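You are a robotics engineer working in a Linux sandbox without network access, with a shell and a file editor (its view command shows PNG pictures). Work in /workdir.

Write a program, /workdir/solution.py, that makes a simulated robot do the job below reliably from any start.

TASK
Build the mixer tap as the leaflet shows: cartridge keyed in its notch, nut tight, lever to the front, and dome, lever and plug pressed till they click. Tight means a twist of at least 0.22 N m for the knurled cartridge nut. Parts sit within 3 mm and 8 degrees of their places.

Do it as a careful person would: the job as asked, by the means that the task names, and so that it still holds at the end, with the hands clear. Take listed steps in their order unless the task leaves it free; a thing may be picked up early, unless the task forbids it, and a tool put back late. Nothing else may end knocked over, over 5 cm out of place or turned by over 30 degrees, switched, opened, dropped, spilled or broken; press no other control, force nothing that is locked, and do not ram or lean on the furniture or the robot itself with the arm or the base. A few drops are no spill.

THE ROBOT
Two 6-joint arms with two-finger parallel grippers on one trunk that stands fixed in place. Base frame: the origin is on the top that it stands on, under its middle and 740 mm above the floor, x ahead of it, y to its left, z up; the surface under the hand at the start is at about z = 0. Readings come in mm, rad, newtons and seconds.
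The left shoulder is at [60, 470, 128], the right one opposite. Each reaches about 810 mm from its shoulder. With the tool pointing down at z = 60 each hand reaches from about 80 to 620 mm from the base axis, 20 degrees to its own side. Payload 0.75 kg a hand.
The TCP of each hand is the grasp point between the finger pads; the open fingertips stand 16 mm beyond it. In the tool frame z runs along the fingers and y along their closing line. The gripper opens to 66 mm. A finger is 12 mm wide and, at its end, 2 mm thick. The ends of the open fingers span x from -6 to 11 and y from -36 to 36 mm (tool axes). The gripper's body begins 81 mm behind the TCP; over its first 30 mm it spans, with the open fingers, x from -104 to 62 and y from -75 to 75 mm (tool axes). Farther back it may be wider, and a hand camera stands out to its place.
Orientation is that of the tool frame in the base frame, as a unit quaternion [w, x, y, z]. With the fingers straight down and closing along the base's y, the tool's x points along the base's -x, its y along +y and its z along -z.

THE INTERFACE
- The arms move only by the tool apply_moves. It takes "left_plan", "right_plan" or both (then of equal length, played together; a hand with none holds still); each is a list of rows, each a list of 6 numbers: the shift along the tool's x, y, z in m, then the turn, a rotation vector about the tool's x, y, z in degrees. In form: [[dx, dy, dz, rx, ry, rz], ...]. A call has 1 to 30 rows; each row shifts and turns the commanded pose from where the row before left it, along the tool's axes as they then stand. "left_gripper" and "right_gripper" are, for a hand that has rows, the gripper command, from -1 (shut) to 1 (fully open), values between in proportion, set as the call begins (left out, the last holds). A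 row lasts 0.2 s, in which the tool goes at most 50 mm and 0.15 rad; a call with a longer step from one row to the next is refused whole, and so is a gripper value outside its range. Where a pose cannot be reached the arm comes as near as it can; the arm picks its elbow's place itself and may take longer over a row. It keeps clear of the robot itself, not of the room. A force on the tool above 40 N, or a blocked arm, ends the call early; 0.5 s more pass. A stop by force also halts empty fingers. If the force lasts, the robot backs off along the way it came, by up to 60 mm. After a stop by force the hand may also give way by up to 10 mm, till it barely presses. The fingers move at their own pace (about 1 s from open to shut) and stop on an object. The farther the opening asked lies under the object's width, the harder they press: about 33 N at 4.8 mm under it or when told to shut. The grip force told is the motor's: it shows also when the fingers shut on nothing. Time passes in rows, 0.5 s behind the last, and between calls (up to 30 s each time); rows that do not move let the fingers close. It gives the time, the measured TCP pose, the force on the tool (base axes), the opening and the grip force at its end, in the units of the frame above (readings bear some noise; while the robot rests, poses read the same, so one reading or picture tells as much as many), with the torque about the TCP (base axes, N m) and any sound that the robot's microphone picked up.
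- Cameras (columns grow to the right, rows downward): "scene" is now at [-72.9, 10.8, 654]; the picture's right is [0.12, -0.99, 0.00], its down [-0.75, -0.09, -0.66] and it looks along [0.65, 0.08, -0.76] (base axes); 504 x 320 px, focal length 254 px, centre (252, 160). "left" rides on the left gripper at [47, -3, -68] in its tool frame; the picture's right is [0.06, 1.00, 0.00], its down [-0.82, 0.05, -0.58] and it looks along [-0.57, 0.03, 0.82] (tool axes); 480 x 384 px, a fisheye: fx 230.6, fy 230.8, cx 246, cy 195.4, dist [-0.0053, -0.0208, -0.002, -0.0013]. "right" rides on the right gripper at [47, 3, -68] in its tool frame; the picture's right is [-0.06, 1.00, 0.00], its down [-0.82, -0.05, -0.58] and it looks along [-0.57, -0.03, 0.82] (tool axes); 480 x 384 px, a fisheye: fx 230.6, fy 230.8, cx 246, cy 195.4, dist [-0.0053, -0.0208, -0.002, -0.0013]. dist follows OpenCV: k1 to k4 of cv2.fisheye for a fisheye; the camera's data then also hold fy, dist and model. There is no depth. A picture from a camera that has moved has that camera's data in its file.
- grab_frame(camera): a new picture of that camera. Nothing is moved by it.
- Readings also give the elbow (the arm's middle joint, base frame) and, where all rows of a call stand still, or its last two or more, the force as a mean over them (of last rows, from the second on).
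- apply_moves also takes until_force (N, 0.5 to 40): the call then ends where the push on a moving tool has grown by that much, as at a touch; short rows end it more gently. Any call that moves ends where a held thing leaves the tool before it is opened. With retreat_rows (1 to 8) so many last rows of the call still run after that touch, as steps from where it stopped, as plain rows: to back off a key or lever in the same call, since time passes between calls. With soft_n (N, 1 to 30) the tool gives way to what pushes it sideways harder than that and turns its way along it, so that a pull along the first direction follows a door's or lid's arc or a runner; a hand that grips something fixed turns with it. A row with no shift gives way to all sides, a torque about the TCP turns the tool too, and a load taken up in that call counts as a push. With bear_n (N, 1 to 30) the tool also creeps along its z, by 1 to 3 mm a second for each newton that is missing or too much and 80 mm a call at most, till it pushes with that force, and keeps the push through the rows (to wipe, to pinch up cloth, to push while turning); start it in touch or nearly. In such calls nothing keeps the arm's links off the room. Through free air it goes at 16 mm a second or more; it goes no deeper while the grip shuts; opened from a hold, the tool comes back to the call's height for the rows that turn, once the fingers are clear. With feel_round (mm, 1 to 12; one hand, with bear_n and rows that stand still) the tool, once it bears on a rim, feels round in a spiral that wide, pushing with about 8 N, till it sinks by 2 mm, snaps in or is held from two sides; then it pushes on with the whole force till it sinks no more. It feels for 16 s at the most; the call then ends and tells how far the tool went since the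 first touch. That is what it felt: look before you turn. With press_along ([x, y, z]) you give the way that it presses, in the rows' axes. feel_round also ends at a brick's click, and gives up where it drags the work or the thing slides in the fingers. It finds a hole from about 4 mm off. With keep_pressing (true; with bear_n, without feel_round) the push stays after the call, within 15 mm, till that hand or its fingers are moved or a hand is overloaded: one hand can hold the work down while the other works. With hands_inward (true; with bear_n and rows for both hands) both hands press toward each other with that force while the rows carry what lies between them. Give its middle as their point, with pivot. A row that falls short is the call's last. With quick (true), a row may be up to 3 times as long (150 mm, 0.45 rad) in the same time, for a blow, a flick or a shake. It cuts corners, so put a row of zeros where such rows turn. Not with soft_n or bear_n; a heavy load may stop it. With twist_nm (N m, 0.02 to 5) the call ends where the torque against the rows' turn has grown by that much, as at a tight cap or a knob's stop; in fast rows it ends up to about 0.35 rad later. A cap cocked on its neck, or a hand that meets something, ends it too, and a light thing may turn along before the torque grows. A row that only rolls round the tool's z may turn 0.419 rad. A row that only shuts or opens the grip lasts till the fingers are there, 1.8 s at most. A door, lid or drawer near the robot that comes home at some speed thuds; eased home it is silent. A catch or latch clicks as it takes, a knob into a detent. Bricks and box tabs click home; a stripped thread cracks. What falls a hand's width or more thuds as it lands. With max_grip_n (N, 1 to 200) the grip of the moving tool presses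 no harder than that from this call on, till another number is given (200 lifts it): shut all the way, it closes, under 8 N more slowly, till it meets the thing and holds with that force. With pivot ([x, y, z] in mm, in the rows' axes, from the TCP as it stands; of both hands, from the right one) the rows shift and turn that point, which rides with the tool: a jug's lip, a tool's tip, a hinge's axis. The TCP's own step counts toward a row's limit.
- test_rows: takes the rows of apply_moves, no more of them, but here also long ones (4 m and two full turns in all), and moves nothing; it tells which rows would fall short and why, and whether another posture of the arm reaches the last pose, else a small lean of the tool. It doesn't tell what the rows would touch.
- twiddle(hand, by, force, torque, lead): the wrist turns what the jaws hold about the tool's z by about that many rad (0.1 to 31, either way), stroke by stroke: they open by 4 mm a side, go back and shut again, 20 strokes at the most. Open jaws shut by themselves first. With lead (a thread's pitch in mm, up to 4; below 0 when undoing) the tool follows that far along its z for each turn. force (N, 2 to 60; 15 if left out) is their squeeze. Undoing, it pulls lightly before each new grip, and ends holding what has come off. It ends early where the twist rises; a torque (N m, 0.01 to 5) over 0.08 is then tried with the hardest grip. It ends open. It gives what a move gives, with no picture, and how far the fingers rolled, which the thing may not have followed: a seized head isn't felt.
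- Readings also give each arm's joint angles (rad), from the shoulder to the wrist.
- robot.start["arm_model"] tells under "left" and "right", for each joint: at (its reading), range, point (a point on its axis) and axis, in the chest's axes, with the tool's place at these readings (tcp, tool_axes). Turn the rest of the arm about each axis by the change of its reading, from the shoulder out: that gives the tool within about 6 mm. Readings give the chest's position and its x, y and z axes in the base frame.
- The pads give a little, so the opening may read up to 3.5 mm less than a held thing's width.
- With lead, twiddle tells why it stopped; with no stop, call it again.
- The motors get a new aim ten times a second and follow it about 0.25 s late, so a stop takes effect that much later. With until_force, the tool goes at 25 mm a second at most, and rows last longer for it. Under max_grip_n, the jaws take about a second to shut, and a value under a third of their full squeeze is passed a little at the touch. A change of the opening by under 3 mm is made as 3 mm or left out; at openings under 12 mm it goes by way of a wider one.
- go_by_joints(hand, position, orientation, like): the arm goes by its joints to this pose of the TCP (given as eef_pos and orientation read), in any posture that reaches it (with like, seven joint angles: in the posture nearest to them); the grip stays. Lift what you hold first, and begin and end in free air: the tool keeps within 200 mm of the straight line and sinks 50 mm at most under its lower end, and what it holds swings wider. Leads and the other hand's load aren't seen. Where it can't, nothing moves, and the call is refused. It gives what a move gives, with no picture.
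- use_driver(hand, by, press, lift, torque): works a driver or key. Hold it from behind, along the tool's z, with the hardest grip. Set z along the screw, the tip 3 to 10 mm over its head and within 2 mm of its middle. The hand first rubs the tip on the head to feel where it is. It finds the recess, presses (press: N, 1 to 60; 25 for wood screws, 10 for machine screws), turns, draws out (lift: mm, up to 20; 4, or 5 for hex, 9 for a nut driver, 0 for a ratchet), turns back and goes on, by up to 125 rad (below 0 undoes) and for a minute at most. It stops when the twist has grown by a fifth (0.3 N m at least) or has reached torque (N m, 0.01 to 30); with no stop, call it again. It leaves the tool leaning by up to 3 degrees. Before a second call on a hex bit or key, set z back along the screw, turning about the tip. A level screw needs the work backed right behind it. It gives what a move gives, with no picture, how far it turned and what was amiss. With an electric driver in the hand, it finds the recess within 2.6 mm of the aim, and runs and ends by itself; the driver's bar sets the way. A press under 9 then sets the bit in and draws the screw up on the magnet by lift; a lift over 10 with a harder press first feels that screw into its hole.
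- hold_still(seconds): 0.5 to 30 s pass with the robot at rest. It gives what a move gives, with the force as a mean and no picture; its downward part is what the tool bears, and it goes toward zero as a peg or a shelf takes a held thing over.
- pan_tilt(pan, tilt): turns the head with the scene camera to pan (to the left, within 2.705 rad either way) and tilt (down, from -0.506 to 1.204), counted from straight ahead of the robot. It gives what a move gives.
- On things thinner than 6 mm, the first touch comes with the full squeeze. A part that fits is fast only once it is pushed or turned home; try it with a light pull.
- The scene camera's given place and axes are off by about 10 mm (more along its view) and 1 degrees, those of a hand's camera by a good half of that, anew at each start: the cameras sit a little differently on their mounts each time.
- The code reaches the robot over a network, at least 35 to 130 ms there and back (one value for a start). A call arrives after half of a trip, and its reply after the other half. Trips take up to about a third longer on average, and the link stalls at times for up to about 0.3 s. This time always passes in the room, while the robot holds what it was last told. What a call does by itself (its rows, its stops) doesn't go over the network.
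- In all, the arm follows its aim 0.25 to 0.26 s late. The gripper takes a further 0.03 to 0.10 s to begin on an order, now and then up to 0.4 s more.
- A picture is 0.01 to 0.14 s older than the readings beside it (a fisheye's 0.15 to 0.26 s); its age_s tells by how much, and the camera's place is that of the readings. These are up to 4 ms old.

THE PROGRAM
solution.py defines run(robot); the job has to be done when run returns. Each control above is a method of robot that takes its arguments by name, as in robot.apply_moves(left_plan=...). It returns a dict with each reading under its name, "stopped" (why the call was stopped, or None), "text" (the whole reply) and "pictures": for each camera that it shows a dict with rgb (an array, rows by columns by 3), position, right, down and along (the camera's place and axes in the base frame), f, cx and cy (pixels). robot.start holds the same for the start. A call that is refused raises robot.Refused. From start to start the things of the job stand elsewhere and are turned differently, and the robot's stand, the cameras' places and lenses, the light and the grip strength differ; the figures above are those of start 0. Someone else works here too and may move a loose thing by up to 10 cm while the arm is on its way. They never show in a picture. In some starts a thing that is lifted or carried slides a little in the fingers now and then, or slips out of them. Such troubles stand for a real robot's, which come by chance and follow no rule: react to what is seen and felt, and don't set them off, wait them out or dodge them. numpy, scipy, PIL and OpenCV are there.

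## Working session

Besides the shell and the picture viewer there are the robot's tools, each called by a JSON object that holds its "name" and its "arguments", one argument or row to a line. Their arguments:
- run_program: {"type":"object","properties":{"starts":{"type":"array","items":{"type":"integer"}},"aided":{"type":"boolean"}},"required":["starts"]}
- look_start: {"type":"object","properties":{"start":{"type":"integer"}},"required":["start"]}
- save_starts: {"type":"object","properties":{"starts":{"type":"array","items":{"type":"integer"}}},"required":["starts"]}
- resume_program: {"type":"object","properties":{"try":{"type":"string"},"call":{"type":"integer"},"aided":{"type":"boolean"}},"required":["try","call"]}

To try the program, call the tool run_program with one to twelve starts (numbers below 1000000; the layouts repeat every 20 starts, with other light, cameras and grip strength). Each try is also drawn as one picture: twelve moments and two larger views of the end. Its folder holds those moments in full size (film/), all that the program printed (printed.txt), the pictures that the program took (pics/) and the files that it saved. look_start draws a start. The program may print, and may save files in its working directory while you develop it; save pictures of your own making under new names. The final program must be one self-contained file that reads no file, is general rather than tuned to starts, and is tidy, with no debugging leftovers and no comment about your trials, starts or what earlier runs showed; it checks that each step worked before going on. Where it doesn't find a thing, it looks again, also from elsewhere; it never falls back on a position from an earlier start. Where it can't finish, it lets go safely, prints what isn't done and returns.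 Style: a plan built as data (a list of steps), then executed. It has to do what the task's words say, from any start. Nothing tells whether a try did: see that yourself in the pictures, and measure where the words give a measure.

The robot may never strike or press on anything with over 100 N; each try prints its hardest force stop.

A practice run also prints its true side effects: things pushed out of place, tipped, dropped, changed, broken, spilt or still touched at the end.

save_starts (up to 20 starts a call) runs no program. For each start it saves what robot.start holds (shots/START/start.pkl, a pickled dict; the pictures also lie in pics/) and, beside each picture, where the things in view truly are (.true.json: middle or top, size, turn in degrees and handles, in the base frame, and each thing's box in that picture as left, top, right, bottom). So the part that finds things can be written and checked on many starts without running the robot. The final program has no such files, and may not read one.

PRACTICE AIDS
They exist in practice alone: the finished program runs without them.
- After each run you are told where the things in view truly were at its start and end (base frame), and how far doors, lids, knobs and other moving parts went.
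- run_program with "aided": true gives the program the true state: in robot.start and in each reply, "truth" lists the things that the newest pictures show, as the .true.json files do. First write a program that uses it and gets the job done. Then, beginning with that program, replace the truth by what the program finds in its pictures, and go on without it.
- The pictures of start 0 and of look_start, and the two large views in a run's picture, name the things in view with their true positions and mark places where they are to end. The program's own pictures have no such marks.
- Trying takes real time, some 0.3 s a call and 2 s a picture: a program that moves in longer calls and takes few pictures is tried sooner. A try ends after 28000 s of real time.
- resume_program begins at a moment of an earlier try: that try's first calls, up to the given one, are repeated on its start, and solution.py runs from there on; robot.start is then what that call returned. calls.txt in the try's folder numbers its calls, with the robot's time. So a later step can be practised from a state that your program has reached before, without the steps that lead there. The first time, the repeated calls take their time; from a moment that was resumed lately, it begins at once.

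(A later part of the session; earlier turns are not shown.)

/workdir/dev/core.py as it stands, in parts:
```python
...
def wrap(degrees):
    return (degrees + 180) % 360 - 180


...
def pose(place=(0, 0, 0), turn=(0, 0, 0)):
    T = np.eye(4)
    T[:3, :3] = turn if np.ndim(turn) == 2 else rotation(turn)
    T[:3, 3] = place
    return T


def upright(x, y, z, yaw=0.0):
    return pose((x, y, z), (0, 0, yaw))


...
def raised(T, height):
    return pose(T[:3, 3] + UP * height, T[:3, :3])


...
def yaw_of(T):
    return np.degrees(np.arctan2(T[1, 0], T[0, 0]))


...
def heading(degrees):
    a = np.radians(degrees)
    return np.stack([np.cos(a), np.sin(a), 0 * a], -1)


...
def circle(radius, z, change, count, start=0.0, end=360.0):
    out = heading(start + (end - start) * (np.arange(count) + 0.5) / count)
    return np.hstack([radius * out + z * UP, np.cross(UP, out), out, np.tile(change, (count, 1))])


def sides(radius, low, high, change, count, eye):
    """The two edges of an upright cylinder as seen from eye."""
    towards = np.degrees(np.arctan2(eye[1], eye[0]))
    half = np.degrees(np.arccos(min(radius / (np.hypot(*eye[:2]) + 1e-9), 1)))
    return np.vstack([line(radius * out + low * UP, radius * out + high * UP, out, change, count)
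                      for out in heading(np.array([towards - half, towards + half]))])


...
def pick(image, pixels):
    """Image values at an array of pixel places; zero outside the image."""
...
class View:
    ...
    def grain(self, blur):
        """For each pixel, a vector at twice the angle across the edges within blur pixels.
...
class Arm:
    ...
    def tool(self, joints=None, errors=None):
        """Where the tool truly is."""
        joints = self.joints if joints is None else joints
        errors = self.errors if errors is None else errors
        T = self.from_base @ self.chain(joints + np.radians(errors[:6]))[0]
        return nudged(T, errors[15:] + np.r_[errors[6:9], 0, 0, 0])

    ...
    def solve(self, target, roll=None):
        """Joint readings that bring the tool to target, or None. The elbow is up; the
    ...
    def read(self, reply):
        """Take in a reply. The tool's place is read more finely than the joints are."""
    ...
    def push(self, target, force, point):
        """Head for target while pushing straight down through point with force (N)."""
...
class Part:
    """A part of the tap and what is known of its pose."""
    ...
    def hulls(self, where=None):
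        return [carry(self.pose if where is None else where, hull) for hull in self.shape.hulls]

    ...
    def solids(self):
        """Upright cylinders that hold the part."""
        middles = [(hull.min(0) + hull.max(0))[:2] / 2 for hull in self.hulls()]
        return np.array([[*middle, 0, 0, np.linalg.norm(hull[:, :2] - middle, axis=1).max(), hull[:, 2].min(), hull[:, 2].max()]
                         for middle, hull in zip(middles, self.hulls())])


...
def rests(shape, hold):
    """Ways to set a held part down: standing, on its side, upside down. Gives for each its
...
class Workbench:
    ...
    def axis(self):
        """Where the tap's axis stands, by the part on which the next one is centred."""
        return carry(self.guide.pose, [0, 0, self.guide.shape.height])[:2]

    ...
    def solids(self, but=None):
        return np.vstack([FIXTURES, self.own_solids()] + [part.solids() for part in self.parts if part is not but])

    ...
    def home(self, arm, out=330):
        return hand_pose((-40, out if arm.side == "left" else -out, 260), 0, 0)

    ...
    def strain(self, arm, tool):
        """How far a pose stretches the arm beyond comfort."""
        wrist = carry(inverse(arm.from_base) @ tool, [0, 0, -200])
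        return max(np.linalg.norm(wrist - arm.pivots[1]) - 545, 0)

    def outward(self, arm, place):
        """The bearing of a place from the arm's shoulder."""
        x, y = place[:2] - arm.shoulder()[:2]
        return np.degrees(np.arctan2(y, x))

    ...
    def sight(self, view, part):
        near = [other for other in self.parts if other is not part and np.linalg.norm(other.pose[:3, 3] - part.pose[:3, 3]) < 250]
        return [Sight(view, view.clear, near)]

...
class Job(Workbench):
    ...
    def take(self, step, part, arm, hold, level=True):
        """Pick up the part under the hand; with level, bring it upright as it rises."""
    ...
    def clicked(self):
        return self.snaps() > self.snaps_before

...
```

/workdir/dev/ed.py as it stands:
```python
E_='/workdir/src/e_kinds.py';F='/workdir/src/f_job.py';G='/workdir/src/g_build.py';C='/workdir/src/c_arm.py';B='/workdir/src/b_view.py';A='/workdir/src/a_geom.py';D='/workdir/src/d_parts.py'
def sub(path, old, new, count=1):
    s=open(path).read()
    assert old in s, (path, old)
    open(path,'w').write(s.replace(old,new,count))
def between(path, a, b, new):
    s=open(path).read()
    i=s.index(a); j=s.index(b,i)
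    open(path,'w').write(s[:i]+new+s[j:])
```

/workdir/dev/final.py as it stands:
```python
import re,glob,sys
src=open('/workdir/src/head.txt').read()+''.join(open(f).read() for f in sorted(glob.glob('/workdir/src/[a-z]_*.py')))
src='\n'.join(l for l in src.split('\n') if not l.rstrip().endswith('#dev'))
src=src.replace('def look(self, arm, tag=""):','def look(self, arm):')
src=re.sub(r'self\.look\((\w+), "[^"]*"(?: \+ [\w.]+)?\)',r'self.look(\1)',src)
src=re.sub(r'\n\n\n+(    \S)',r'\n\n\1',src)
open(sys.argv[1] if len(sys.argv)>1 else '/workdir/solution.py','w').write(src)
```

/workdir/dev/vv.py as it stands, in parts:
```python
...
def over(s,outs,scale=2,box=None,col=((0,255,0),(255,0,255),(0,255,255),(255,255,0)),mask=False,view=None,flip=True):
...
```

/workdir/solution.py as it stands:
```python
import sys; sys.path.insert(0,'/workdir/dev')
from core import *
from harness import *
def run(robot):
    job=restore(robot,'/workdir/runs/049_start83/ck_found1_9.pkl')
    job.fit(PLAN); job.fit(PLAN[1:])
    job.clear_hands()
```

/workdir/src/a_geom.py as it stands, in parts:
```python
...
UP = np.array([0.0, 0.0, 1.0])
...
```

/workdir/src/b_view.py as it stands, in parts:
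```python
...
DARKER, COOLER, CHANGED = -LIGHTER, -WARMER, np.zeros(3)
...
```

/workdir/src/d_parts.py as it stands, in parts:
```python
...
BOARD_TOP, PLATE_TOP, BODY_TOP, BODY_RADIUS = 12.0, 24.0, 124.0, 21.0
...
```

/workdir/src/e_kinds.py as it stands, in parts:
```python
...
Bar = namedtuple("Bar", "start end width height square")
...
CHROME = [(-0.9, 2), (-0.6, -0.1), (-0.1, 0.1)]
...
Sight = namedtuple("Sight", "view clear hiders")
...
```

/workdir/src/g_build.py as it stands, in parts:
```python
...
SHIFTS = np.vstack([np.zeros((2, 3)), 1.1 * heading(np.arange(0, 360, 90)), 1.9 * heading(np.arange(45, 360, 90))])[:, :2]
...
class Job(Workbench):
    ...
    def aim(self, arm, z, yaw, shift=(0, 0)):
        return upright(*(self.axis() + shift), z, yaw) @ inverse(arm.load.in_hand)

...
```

```bash
cd /workdir && cat src/a_geom.py src/b_view.py src/d_parts.py
```

```text
from collections import namedtuple
from contextlib import suppress
from itertools import product
from operator import itemgetter

import cv2
import numpy as np

UP = np.array([0.0, 0.0, 1.0])
BY_SCORE = itemgetter(0)


class Trouble(Exception):
    """A step did not work out as planned."""


class Stuck(Trouble):
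    """A part is on the tap but does not go home."""


# ------------------------------------------------------------------ geometry
# Poses are 4 x 4 matrices in mm. Unless said otherwise they are given in the board
# frame: origin on the table under the tap body, x to the back, y to the left, z up.

def unit(v):
    return v / (np.linalg.norm(v, axis=-1, keepdims=True) + 1e-12)


def wrap(degrees):
    return (degrees + 180) % 360 - 180


def rotation(degrees):
    return cv2.Rodrigues(np.radians(np.asarray(degrees, float)))[0]


def rotation_vector(R):
    skew = np.array([R[2, 1] - R[1, 2], R[0, 2] - R[2, 0], R[1, 0] - R[0, 1]]) / 2
    sine, cosine = np.linalg.norm(skew), (np.trace(R) - 1) / 2
    if cosine < -0.99:
        return np.degrees(cv2.Rodrigues(np.ascontiguousarray(R))[0].ravel())
    return unit(skew) * np.degrees(np.arctan2(sine, cosine))


def pose(place=(0, 0, 0), turn=(0, 0, 0)):
    T = np.eye(4)
    T[:3, :3] = turn if np.ndim(turn) == 2 else rotation(turn)
    T[:3, 3] = place
    return T


def upright(x, y, z, yaw=0.0):
    return pose((x, y, z), (0, 0, yaw))


def hand_pose(place, yaw, lean):
    """Fingers down and leaning towards yaw, the way that the hand's camera looks."""
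    return pose(place, rotation((0, 0, yaw)) @ rotation((0, -lean, 0)) @ np.diag([-1.0, 1, -1]))


def inverse(T):
    return pose(-T[:3, :3].T @ T[:3, 3], T[:3, :3].T)


def carry(T, points):
    """Points moved by a pose, or by each of an array of poses."""
    shift = T[:3, 3] if T.ndim == 2 else T[:, None, :3, 3]
    return np.asarray(points, float) @ np.swapaxes(T[..., :3, :3], -1, -2) + shift


def nudged(T, step):
    """T shifted by step[:3] (mm) and turned about its own origin by step[3:] (degrees)."""
    return pose(T[:3, 3] + step[:3], rotation(step[3:]) @ T[:3, :3])


def raised(T, height):
    return pose(T[:3, 3] + UP * height, T[:3, :3])


def drawn_back(tool, distance):
    """The tool moved upwards as far as it can without a shift along its closing line."""
    return pose(tool[:3, 3] + distance * unit(UP - tool[:3, 1] * tool[2, 1]), tool[:3, :3])


def angle_between(a, b):
    return np.degrees(np.arccos(np.clip(a @ b, -1, 1)))


def turned_towards(a, b, degrees):
    """The rotation that turns the direction a that far towards b."""
    return rotation(unit(np.cross(a, b) + [1e-9, 0, 0]) * degrees)


def difference(A, B):
    """The step that nudges B into A."""
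    return np.r_[A[:3, 3] - B[:3, 3], rotation_vector(A[:3, :3] @ B[:3, :3].T)]


def yaw_of(T):
    return np.degrees(np.arctan2(T[1, 0], T[0, 0]))


def tilt_of(T):
    return angle_between(T[:3, 2], UP)


def heading(degrees):
    a = np.radians(degrees)
    return np.stack([np.cos(a), np.sin(a), 0 * a], -1)


def grid(*axes):
    return np.stack(np.meshgrid(*axes, indexing="ij"), -1).reshape(-1, len(axes))


def span(half, step):
    return np.arange(-(half // step), half // step + 1) * step


def slopes(function, size):
    """Value and Jacobian at zero of a function of a vector."""
    value = function(np.zeros(size))
    return value, np.stack([function(1e-3 * e) - value for e in np.eye(size)], -1) / 1e-3


# ------------------------------------------------------------------ outlines
# An outline is an array of edge samples. Each row holds a point, the edge's direction,
# the direction across the edge, and how the colour changes in that direction.

LIGHTER = np.full(3, 0.58)
WARMER = np.array([1.06, 0.0, -1.06])
REDDER = np.array([1.2, -1.2, 0.0])
BESIDE_WHITE = np.array([0.2, -0.4, -1.0])
PLAINER = np.array([-0.4, 0.3, 1.1])
DARKER, COOLER, CHANGED = -LIGHTER, -WARMER, np.zeros(3)


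def line(a, b, across, change, count):
    a, b = np.array(a, float), np.array(b, float)
    points = a + (b - a) * ((np.arange(count) + 0.5) / count)[:, None]
    return np.hstack([points, np.tile(np.r_[unit(b - a), across, change], (count, 1))])


def circle(radius, z, change, count, start=0.0, end=360.0):
    out = heading(start + (end - start) * (np.arange(count) + 0.5) / count)
    return np.hstack([radius * out + z * UP, np.cross(UP, out), out, np.tile(change, (count, 1))])


def sides(radius, low, high, change, count, eye):
    """The two edges of an upright cylinder as seen from eye."""
    towards = np.degrees(np.arctan2(eye[1], eye[0]))
    half = np.degrees(np.arccos(min(radius / (np.hypot(*eye[:2]) + 1e-9), 1)))
    return np.vstack([line(radius * out + low * UP, radius * out + high * UP, out, change, count)
                      for out in heading(np.array([towards - half, towards + half]))])


def box_edges(middle, half):
    edges = []
    for axis, signs in product(range(3), product((-1, 1), repeat=2)):
        across, along = np.insert(signs, axis, 0), np.eye(3)[axis] * half
        edge = middle + across * half
        edges.append(line(edge - along, edge + along, unit(across), CHANGED, int(half[axis] / 3) + 2))
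    return np.vstack(edges)


def placed(T, outline):
    """An outline moved by a pose, or by each of an array of poses."""
    points, turn = carry(T, outline[:, :3]), np.swapaxes(T[..., :3, :3], -1, -2)
    return np.concatenate([points, outline[:, 3:6] @ turn, outline[:, 6:9] @ turn, outline[:, 9:] + 0 * points], -1)


def drum(radius, low, high):
    """Corner points of a cylinder."""
    rim = radius * heading(np.arange(0.0, 360, 15))
    return np.vstack([rim + low * UP, rim + high * UP])


# ------------------------------------------------------------------ pictures

def pick(image, pixels):
    """Image values at an array of pixel places; zero outside the image."""
    flat = pixels.reshape(-1, 2).astype(np.float32)
    count = len(flat)
    flat = np.vstack([flat, np.zeros((1024 - count % 1024, 2), np.float32)]).reshape(-1, 1024, 2)
    values = cv2.remap(image, flat, None, cv2.INTER_LINEAR)
    return values.reshape(-1, *image.shape[2:])[:count].reshape(pixels.shape[:-1] + image.shape[2:])


def response(step, change):
    """How strongly colour steps go the way that an outline expects."""
    return np.where(np.any(change, -1), (step * change).sum(-1), 0.6 * np.linalg.norm(step, axis=-1))


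class View:
    """A picture, its lens, the camera's pose and the pixels that nothing hides."""

    def __init__(self, picture):
        self.rgb = cv2.GaussianBlur(np.asarray(picture["rgb"], np.float32), (0, 0), 0.6)
        self.focal = np.array([picture["f"], picture.get("fy", picture["f"])])
        self.centre = np.array([picture["cx"], picture["cy"]]) - 0.5
        self.fisheye = picture.get("dist")
        axes = np.array([picture["right"], picture["down"], picture["along"]]).T
        left, _, right = np.linalg.svd(axes)
        self.camera = pose(picture["position"], left @ right)
        self.blurred, self.grains = {}, {}
        self.white, self.registered = self.rgb.mean((0, 1)) + 4, False
        rows, columns = np.indices(self.rgb.shape[:2])
        self.clear = np.zeros(rows.shape, np.float32)
        self.clear[3:-3, 3:-3] = 1
        if self.fisheye is not None:
            self.clear[np.hypot(columns - self.centre[0], rows - self.centre[1]) > self.focal[0]] = 0

    def pixels(self, points):
        """Pixel places of points that are given in the camera's frame."""
        off_axis = np.hypot(points[..., 0], points[..., 1]) + 1e-9
        angle = np.minimum(np.arctan2(off_axis, points[..., 2]), 1.5)
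        if self.fisheye is None:
            radius = np.tan(angle)
        else:
            radius = angle * np.polyval([*self.fisheye[::-1], 1], angle * angle)
        return points[..., :2] * (radius / off_axis)[..., None] * self.focal + self.centre

    def seen(self, points):
        return self.pixels(carry(inverse(self.camera), points))

    def without(self, solids):
        """The mask of clear pixels, less those that the given convex solids cover."""
        clear = self.clear.copy()
        for corners in solids:
            ahead = carry(inverse(self.camera), corners)
            ahead = ahead[ahead[:, 2] > 0]
            if len(ahead) > 2:
                cv2.fillConvexPoly(clear, cv2.convexHull(self.pixels(ahead).round().astype(np.int32)), 0)
        return clear

    def balance(self, points, clear):
        """Take the usual colour at these points as the measure of all colours."""
        places = self.seen(points)
        places = places[pick(clear, places) > 0.99]
        if len(places):
            self.white = np.median(pick(self.rgb, places), 0) + 4

    def tinted(self, colours, tint):
        """Which colours lie within the bounds tint."""
        shades = np.log((colours + 4) / self.white) @ [[1 / 3, 1, -0.5], [1 / 3, 0, 1], [1 / 3, -1, -0.5]]
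        return ((shades > np.min(tint, 1)) & (shades < np.max(tint, 1))).all(-1)

    def project(self, outline):
        """Pixel places and outward normals of an outline given in the camera's frame."""
        points = outline[..., :3]
        places = self.pixels(points)
        along = unit(self.pixels(points + 0.1 * outline[..., 3:6]) - places)
        normals = np.stack([along[..., 1], -along[..., 0]], -1)
        across = self.pixels(points + 0.1 * outline[..., 6:9]) - places
        return places, normals * np.sign((normals * across).sum(-1, keepdims=True))

    def match(self, outline, reach, clear):
        """For each sample: the best edge within reach pixels, its normal, whether there is
        one, and whether the sample is in sight."""
        places, normals = self.project(outline)
        offsets = span(reach + 2.5, 0.5)
        colours = pick(self.rgb, places[:, None] + offsets[:, None] * normals[:, None])
        steps, offsets = colours[:, 4:] - colours[:, :-4], offsets[2:-2]
        strength = response(steps, outline[:, None, 9:])
        peaks = (strength >= np.roll(strength, 1, 1)) & (strength > np.roll(strength, -1, 1))
        peaks &= (np.abs(offsets) <= reach + 0.5) & (strength > np.clip(colours[:, 2:-2].mean(-1) / 10, 4, 9))
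        best = (peaks * np.minimum(strength, 70) * np.exp(-(offsets / reach) ** 2)).argmax(1)
        # Colour is blurrier than brightness, so the whole step tells the edge's exact place.
        size = np.linalg.norm(steps, axis=-1)
        near = np.abs(offsets - offsets[best][:, None]) <= 1
        top, rows = np.clip((size * near).argmax(1), 1, len(offsets) - 2), np.arange(len(best))
        before, at, after = size[rows, top - 1], size[rows, top], size[rows, top + 1]
        fine = np.clip((before - after) / np.minimum(before - 2 * at + after, -1e-6), -1, 1) / 4
        edges = places + (offsets[top] + fine)[:, None] * normals
        in_sight = pick(clear, places) > 0.99
        return edges, normals, peaks.any(1) & in_sight & (pick(clear, edges) > 0.99), in_sight

    def rate(self, outlines, blur, clear):
        """Edge support, from 0 to 1, for each of many outlines given in the camera's frame."""
        places, normals = self.project(outlines)
        if blur not in self.blurred:
            self.blurred[blur] = cv2.GaussianBlur(self.rgb, (0, 0), blur)
        soft = self.blurred[blur]
        steps = pick(soft, places + blur * normals) - pick(soft, places - blur * normals)
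        weights = pick(clear, places)
        support = np.clip(response(steps, outlines[..., 9:]) / 25, -0.3, 1)
        return (support * weights).sum(-1) / (weights.sum(-1) + 0.2 * weights.shape[-1] + 1)

    def grain(self, blur):
        """For each pixel, a vector at twice the angle across the edges within blur pixels.
        It is 1 long at a clear edge and cancels out in clutter."""
        blur = 2 ** (round(2 * np.log2(max(blur, 1))) / 2)
        if blur not in self.grains:
            doubled = ((cv2.Sobel(self.rgb, -1, 1, 0) + 1j * cv2.Sobel(self.rgb, -1, 0, 1)) ** 2).sum(-1)
            doubled *= self.clear / (np.abs(doubled) + 40 ** 2)
            field = blur * cv2.GaussianBlur(np.dstack([doubled.real, doubled.imag]), (0, 0), blur)
            self.grains[blur] = field / np.maximum(np.linalg.norm(field, axis=-1, keepdims=True), 1)
        return self.grains[blur]


Fit = namedtuple("Fit", "values spread hits share")


def fit_edges(sights, spread, reaches, start=None, noise=1.0):
    """Find the parameters that lay outlines on the edges in pictures.

    A sight is a view, its mask of clear pixels, and a function from the parameters to an
    outline in its camera's frame. The parameters lie around zero with covariance spread."""
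    prior = np.linalg.inv(spread)
    values = np.zeros(len(spread)) if start is None else np.array(start, float)
    for reach in reaches:
        matches = [view.match(outline_at(values), reach, clear) for view, clear, outline_at in sights]
        edges, normals, found, in_sight = map(np.concatenate, zip(*matches))

        def misses(step):
            places = [view.pixels(outline_at(values + step)[:, :3]) for view, _, outline_at in sights]
            return ((np.vstack(places) - edges) * normals).sum(1)

        miss, slope = slopes(misses, len(values))
        for _ in range(4):
            weights = found / (1 + (3 * miss / reach) ** 2) / (noise * max(1, reach / 3)) ** 2
            information = slope.T @ (slope * weights[:, None]) + prior
            step = -np.linalg.solve(information, slope.T @ (weights * miss) + prior @ values)
            values, miss = values + step, miss + slope @ step
    hits = (found * np.exp(-miss ** 2)).sum()
    return Fit(values, np.linalg.inv(information), hits, hits / max(in_sight.sum(), 1))


# ------------------------------------------------------------------ the board and the parts

BOARD_TOP, PLATE_TOP, BODY_TOP, BODY_RADIUS = 12.0, 24.0, 124.0, 21.0


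def ground_at(points, margin=1):
    """The height of the plate, the board or the table under points."""
    x, y, _ = points.T
    return np.select([np.maximum(abs(x) - 55, abs(y) - 65) < margin, np.maximum(abs(x - 55) - 130, abs(y) - 290) < margin],
                     [PLATE_TOP, BOARD_TOP], 0)


def headroom(points, margin=1):
    return (points[:, 2] - ground_at(points, margin)).min()


def board_outline(eye):
    """Edges of the board, the body's base plate and its white stripe, as seen from eye."""
    edges = []
    for x, way in ((-74.1, -1), (184.0, 1)):
        z = 0 if way * (eye[0] - x) > 0 else BOARD_TOP
        edges.append(line([x, -286, z], [x, 286, z], [way, 0, 0], COOLER, 70))
    for way in (1, -1):
        z = 0 if way * eye[1] > 290 else BOARD_TOP
        edges.append(line([-72, way * 289.2, z], [182, way * 289.2, z], [0, way, 0], COOLER, 30))
        z = BOARD_TOP if way * eye[1] > 65 else PLATE_TOP
        edges.append(line([-22, way * 64.2, z], [22, way * 64.2, z], [0, way, 0], WARMER, 12))
        edges.append(line([-53.5, way * 50.2, PLATE_TOP], [-49, way * 50.2, PLATE_TOP], [0, way, 0], DARKER, 3))
    z = BOARD_TOP if eye[0] > 55 else PLATE_TOP
    edges.append(line([54.7, -33, z], [54.7, 33, z], [1, 0, 0], WARMER, 16))
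    edges.append(line([-48.45, -48, PLATE_TOP], [-48.45, 48, PLATE_TOP], [1, 0, 0], DARKER, 24))
    if eye[0] < -55:
        edges.append(line([-54.2, -48, PLATE_TOP], [-54.2, 48, PLATE_TOP], [-1, 0, 0], DARKER, 24))
    return np.vstack(edges)


def find_board(view):
    """The board frame's pose in the base frame, from the scene camera, or None."""
    to_camera = inverse(view.camera)
    outline = board_outline(np.array([-300.0, 0, 600]))
    best = []
    for yaw in span(30, 3):
        turned = placed(to_camera @ upright(0, 0, 0, yaw), outline[::3])
        shifts = grid(np.arange(130.0, 480, 10), span(250, 10), [0])
        support = view.rate(turned + np.pad(shifts @ to_camera[:3, :3].T, ((0, 0), (0, 9)))[:, None], 2, view.clear)
        best.append((support.max(), upright(*shifts[support.argmax()], yaw)))
    fits = []
    for _, guess in sorted(best, key=BY_SCORE, reverse=True)[:3]:
        fit = fit_edges([(view, view.clear, lambda step: placed(to_camera @ nudged(guess, step), outline))],
                        np.diag([20.0, 20, 15, 1, 1, 5]) ** 2, (6, 4, 3, 2))
        fits.append((fit.share, nudged(guess, fit.values)))
    share, board = max(fits, key=BY_SCORE)
    if share < 0.45:
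        return None
    eye = view.camera[:3, 3]
    return upright(*(eye + (board[:3, 3] - eye) * eye[2] / (eye[2] - board[2, 3])), yaw_of(board))
```

```bash
cd /workdir && grep -l "crack" runs/*/log.txt | head; python dev/final.py /tmp/final.py; wc -l /tmp/final.py; python - <<'E'
import re,collections
s=open('/tmp/final.py').read()
words=collections.Counter(re.findall(r'[A-Za-z_]\w*',s))
defs=re.findall(r'def (\w+)',s)+[n.strip() for l in re.findall(r'^([A-Z][A-Z_, ]+) =',s,re.M) for n in l.split(',')]+re.findall(r'self\.(\w+)(?:, self\.\w+)* =',s)
print('unused',[d for d in defs if words[d]<2])
for i,l in enumerate(s.split('\n'),1):
    if len(l)>120: print(i,len(l),l)
E
python -m pyflakes /tmp/final.py 2>&1 | head
```

```text
1992 /tmp/final.py
unused ['circle', 'PLAINER', 'BODY_TOP', 'BODY_RADIUS']
679 123     return np.select([np.maximum(abs(x) - 55, abs(y) - 65) < margin, np.maximum(abs(x - 55) - 130, abs(y) - 290) < margin],
765 121         self.hulls = [np.vstack([radius * heading(np.arange(0.0, 360, 15)) + z * UP for radius, z in corners if radius])]
841 124                    [Bar((30, 24.1), (146, 68.5), 10.2, 10.2, False), Bar((158.4, 53), (158.4, 85), 11.7, 11.7, False)], 20),
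845 124     "dome": Shape([(26, 0), (28.8, 0), (29.05, 36), (26, 42), (13.3, 46.1), (13.3, 40), (26, 38)], CHANGED, CHROME, (1, 3)),
869 128         return np.array([[*middle, 0, 0, np.linalg.norm(hull[:, :2] - middle, axis=1).max(), hull[:, 2].min(), hull[:, 2].max()]
974 122         grain, in_sight = pick(view.grain(slack * view.focal[0] / np.linalg.norm(eye)), places), pick(sight.clear, places)
1089 124     *([x, y, 0, 0, radius, 0, top] for x, y in ((-30, 135), (-30, 230), (55, 190)) for radius, top in ((24, 20), (18, 26))),
1234 123         for detour, height in product(([], [arm.solve(self.home(arm, 200))]), np.arange(lowest, max(lowest + 1, 300), 20)):
1272 130         near = [other for other in self.parts if other is not part and np.linalg.norm(other.pose[:3, 3] - part.pose[:3, 3]) < 250]
1439 138     Step("spout", (28.6, 30, 50), (-125, -55, 55, 125), 15, (150, 165, 180, 195), (124, 119, 112, 98, 80, 60, 45), 42, (48, 50), "slide"),
1453 122 SHIFTS = np.vstack([np.zeros((2, 3)), 1.1 * heading(np.arange(0, 360, 90)), 1.9 * heading(np.arange(45, 360, 90))])[:, :2]
1536 130                 + 0.06 * abs(wrap(yaw_of(take) + 180 - self.outward(arm, take[:2, 3]))) + 0.4 * self.strain(arm, raised(take, 50))
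1539 130                 options.append((cost + 0.08 * abs(wrap(end + yaw - outward)) + 0.4 * self.strain(arm, over), arm, yaw, lean, end))
1648 124                 options += [(cost + extra, arm, hold, turn) for extra, turn in rests(part.shape, hold) for arm in self.arms]
1755 128                 if self.clicked() or z < step.seat - 2 or not arm.push(self.aim(arm, z - 2, end), force, np.r_[self.axis(), z]):
1784 131                 options.append((lean + self.strain(arm, over) + 0.02 * np.linalg.norm(arm.tool()[:3, 3] - over[:3, 3]), arm, hold))
python3.13: No module named pyflakes
```

```bash
cd /workdir && cp -r src old/src12 && python - <<'E'
import sys; sys.path.insert(0,'dev')
from ed import *
import re
sub(B,"PLAINER = np.array([-0.4, 0.3, 1.1])\n","")
s=open(B).read(); a=s.index("def circle("); b=s.index("def sides("); open(B,'w').write(s[:a]+s[b:])
sub(D,"BOARD_TOP, PLATE_TOP, BODY_TOP, BODY_RADIUS = 12.0, 24.0, 124.0, 21.0","BOARD_TOP, PLATE_TOP = 12.0, 24.0")
sub(D,"""    return np.select([np.maximum(abs(x) - 55, abs(y) - 65) < margin, np.maximum(abs(x - 55) - 130, abs(y) - 290) < margin],
                     [PLATE_TOP, BOARD_TOP], 0)""","""    off_plate, off_board = np.maximum(abs(x) - 55, abs(y) - 65), np.maximum(abs(x - 55) - 130, abs(y) - 290)
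    return np.select([off_plate < margin, off_board < margin], [PLATE_TOP, BOARD_TOP], 0)""")
sub(E_,"""        self.hulls = [np.vstack([radius * heading(np.arange(0.0, 360, 15)) + z * UP for radius, z in corners if radius])]""",
"""        around = heading(np.arange(0.0, 360, 15))
        self.hulls = [np.vstack([radius * around + z * UP for radius, z in corners if radius])]""")
sub(E_,"""                   [Bar((30, 24.1), (146, 68.5), 10.2, 10.2, False), Bar((158.4, 53), (158.4, 85), 11.7, 11.7, False)], 20),""",
"""                   [Bar((30, 24.1), (146, 68.5), 10.2, 10.2, False), Bar((158.4, 53), (158.4, 85), 11.7, 11.7, False)],
                   droop=20),""")
sub(E_,"""(13.3, 40), (26, 38)], CHANGED, CHROME, (1, 3)),""","""(13.3, 40), (26, 38)],
                  CHANGED, CHROME, (1, 3)),""")
sub(E_,"""        middles = [(hull.min(0) + hull.max(0))[:2] / 2 for hull in self.hulls()]
        return np.array([[*middle, 0, 0, np.linalg.norm(hull[:, :2] - middle, axis=1).max(), hull[:, 2].min(), hull[:, 2].max()]
                         for middle, hull in zip(middles, self.hulls())])""","""        solids = []
        for hull in self.hulls():
            low, high = hull.min(0), hull.max(0)
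            middle = (low + high)[:2] / 2
            solids.append([*middle, 0, 0, np.linalg.norm(hull[:, :2] - middle, axis=1).max(), low[2], high[2]])
        return np.array(solids)""")
sub(E_,"""        grain, in_sight = pick(view.grain(slack * view.focal[0] / np.linalg.norm(eye)), places), pick(sight.clear, places)""",
"""        grain = pick(view.grain(slack * view.focal[0] / np.linalg.norm(eye)), places)
        in_sight = pick(sight.clear, places)""")
sub(F,"""    *([x, y, 0, 0, radius, 0, top] for x, y in ((-30, 135), (-30, 230), (55, 190)) for radius, top in ((24, 20), (18, 26))),""",
"""    *([x, y, 0, 0, radius, 0, top] for x, y in ((-30, 135), (-30, 230), (55, 190))
      for radius, top in ((24, 20), (18, 26))),""")
sub(F,"""        for detour, height in product(([], [arm.solve(self.home(arm, 200))]), np.arange(lowest, max(lowest + 1, 300), 20)):""",
"""        detours = [], [arm.solve(self.home(arm, 200))]
        for detour, height in product(detours, np.arange(lowest, max(lowest + 1, 300), 20)):""")
sub(F,"""        near = [other for other in self.parts if other is not part and np.linalg.norm(other.pose[:3, 3] - part.pose[:3, 3]) < 250]
        return [Sight(view, view.clear, near)]""","""        near = [other for other in self.parts if np.linalg.norm((other.pose - part.pose)[:3, 3]) < 250]
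        return [Sight(view, view.clear, [other for other in near if other is not part])]""")
sub(G,"""15, (150, 165, 180, 195), (124, 119, 112, 98, 80, 60, 45), 42,""","""15, (150, 165, 180, 195),
         (124, 119, 112, 98, 80, 60, 45), 42,""")
sub(G,"""SHIFTS = np.vstack([np.zeros((2, 3)), 1.1 * heading(np.arange(0, 360, 90)), 1.9 * heading(np.arange(45, 360, 90))])[:, :2]""",
"""SHIFTS = [(0, 0), (0, 0), *1.1 * heading(np.arange(0, 360, 90))[:, :2], *1.9 * heading(np.arange(45, 360, 90))[:, :2]]""")
sub(G,"""                + 0.06 * abs(wrap(yaw_of(take) + 180 - self.outward(arm, take[:2, 3]))) + 0.4 * self.strain(arm, raised(take, 50))""",
"""                + 0.06 * abs(wrap(yaw_of(take) + 180 - self.outward(arm, take[:2, 3]))) \\
                + 0.4 * self.strain(arm, raised(take, 50))""")
sub(G,"""                options.append((cost + 0.08 * abs(wrap(end + yaw - outward)) + 0.4 * self.strain(arm, over), arm, yaw, lean, end))""",
"""                extra = 0.08 * abs(wrap(end + yaw - outward)) + 0.4 * self.strain(arm, over)
                options.append((cost + extra, arm, yaw, lean, end))""")
sub(G,"""                options += [(cost + extra, arm, hold, turn) for extra, turn in rests(part.shape, hold) for arm in self.arms]""",
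"""                for (extra, turn), arm in product(rests(part.shape, hold), self.arms):
                    options.append((cost + extra, arm, hold, turn))""")
sub(G,"""                if self.clicked() or z < step.seat - 2 or not arm.push(self.aim(arm, z - 2, end), force, np.r_[self.axis(), z]):
                    break""","""                if self.clicked() or z < step.seat - 2 \\
                        or not arm.push(self.aim(arm, z - 2, end), force, np.r_[self.axis(), z]):
                    break""")
sub(G,"""                options.append((lean + self.strain(arm, over) + 0.02 * np.linalg.norm(arm.tool()[:3, 3] - over[:3, 3]), arm, hold))""",
"""                distance = np.linalg.norm((arm.tool() - over)[:3, 3])
                options.append((lean + self.strain(arm, over) + 0.02 * distance, arm, hold))""")
E
python dev/final.py /tmp/final.py; awk 'length>120' /tmp/final.py | head; python -c "
import sys; sys.path.insert(0,'/tmp'); import final; print(final.SHIFTS[:4], final.Part('spout',final.upright(0,0,0)).solids()[:2])"; grep -nE "note\(|#dev|Spy|save\(|\.true\(|pickle|open\(|fit_info" /tmp/final.py | head; grep -n "print(" /tmp/final.py; sed -n '/^def run/,$p' /tmp/final.py
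```

```text
[(0, 0), (0, 0), array([1.1, 0. ]), array([6.7355574e-17, 1.1000000e+00])] [[ 0.          0.          0.          0.         28.60000038  0.
  50.        ]
 [37.25        0.          0.          0.         13.35855157 13.62135713
  40.12864287]]
1839:            print(f"Not done: the lever has clicked home {off:.0f} degrees off the front.")
1914:                print(f"{step.name}: {trouble}")
1974:                print(f"{aim.name}: {trouble}")
1997:        print(f"Stopped: {trouble}. Not done: {', '.join(undone)}.")
2001:        print(f"The hands could not be taken clear: {trouble}")
def run(robot):
    job, steps = Job(robot), list(PLAN)
    try:
        job.survey([step.name for step in steps], job.calibrate())
        while steps:
            job.fit(steps)
            steps.pop(0)
        job.swivel(SPOUT)
    except (Trouble, robot.Refused) as trouble:
        undone = [f"fitting the {step.name}" for step in steps] + ["pointing the spout"]
        print(f"Stopped: {trouble}. Not done: {', '.join(undone)}.")
    try:
        job.clear_hands()
    except (Trouble, robot.Refused) as trouble:
        print(f"The hands could not be taken clear: {trouble}")
```

```bash
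cd /workdir && python dev/final.py && cp solution.py old/final_a.py && md5sum solution.py
```

```text
45918e6735dd83c8a5d34cc0e7042726  solution.py
```

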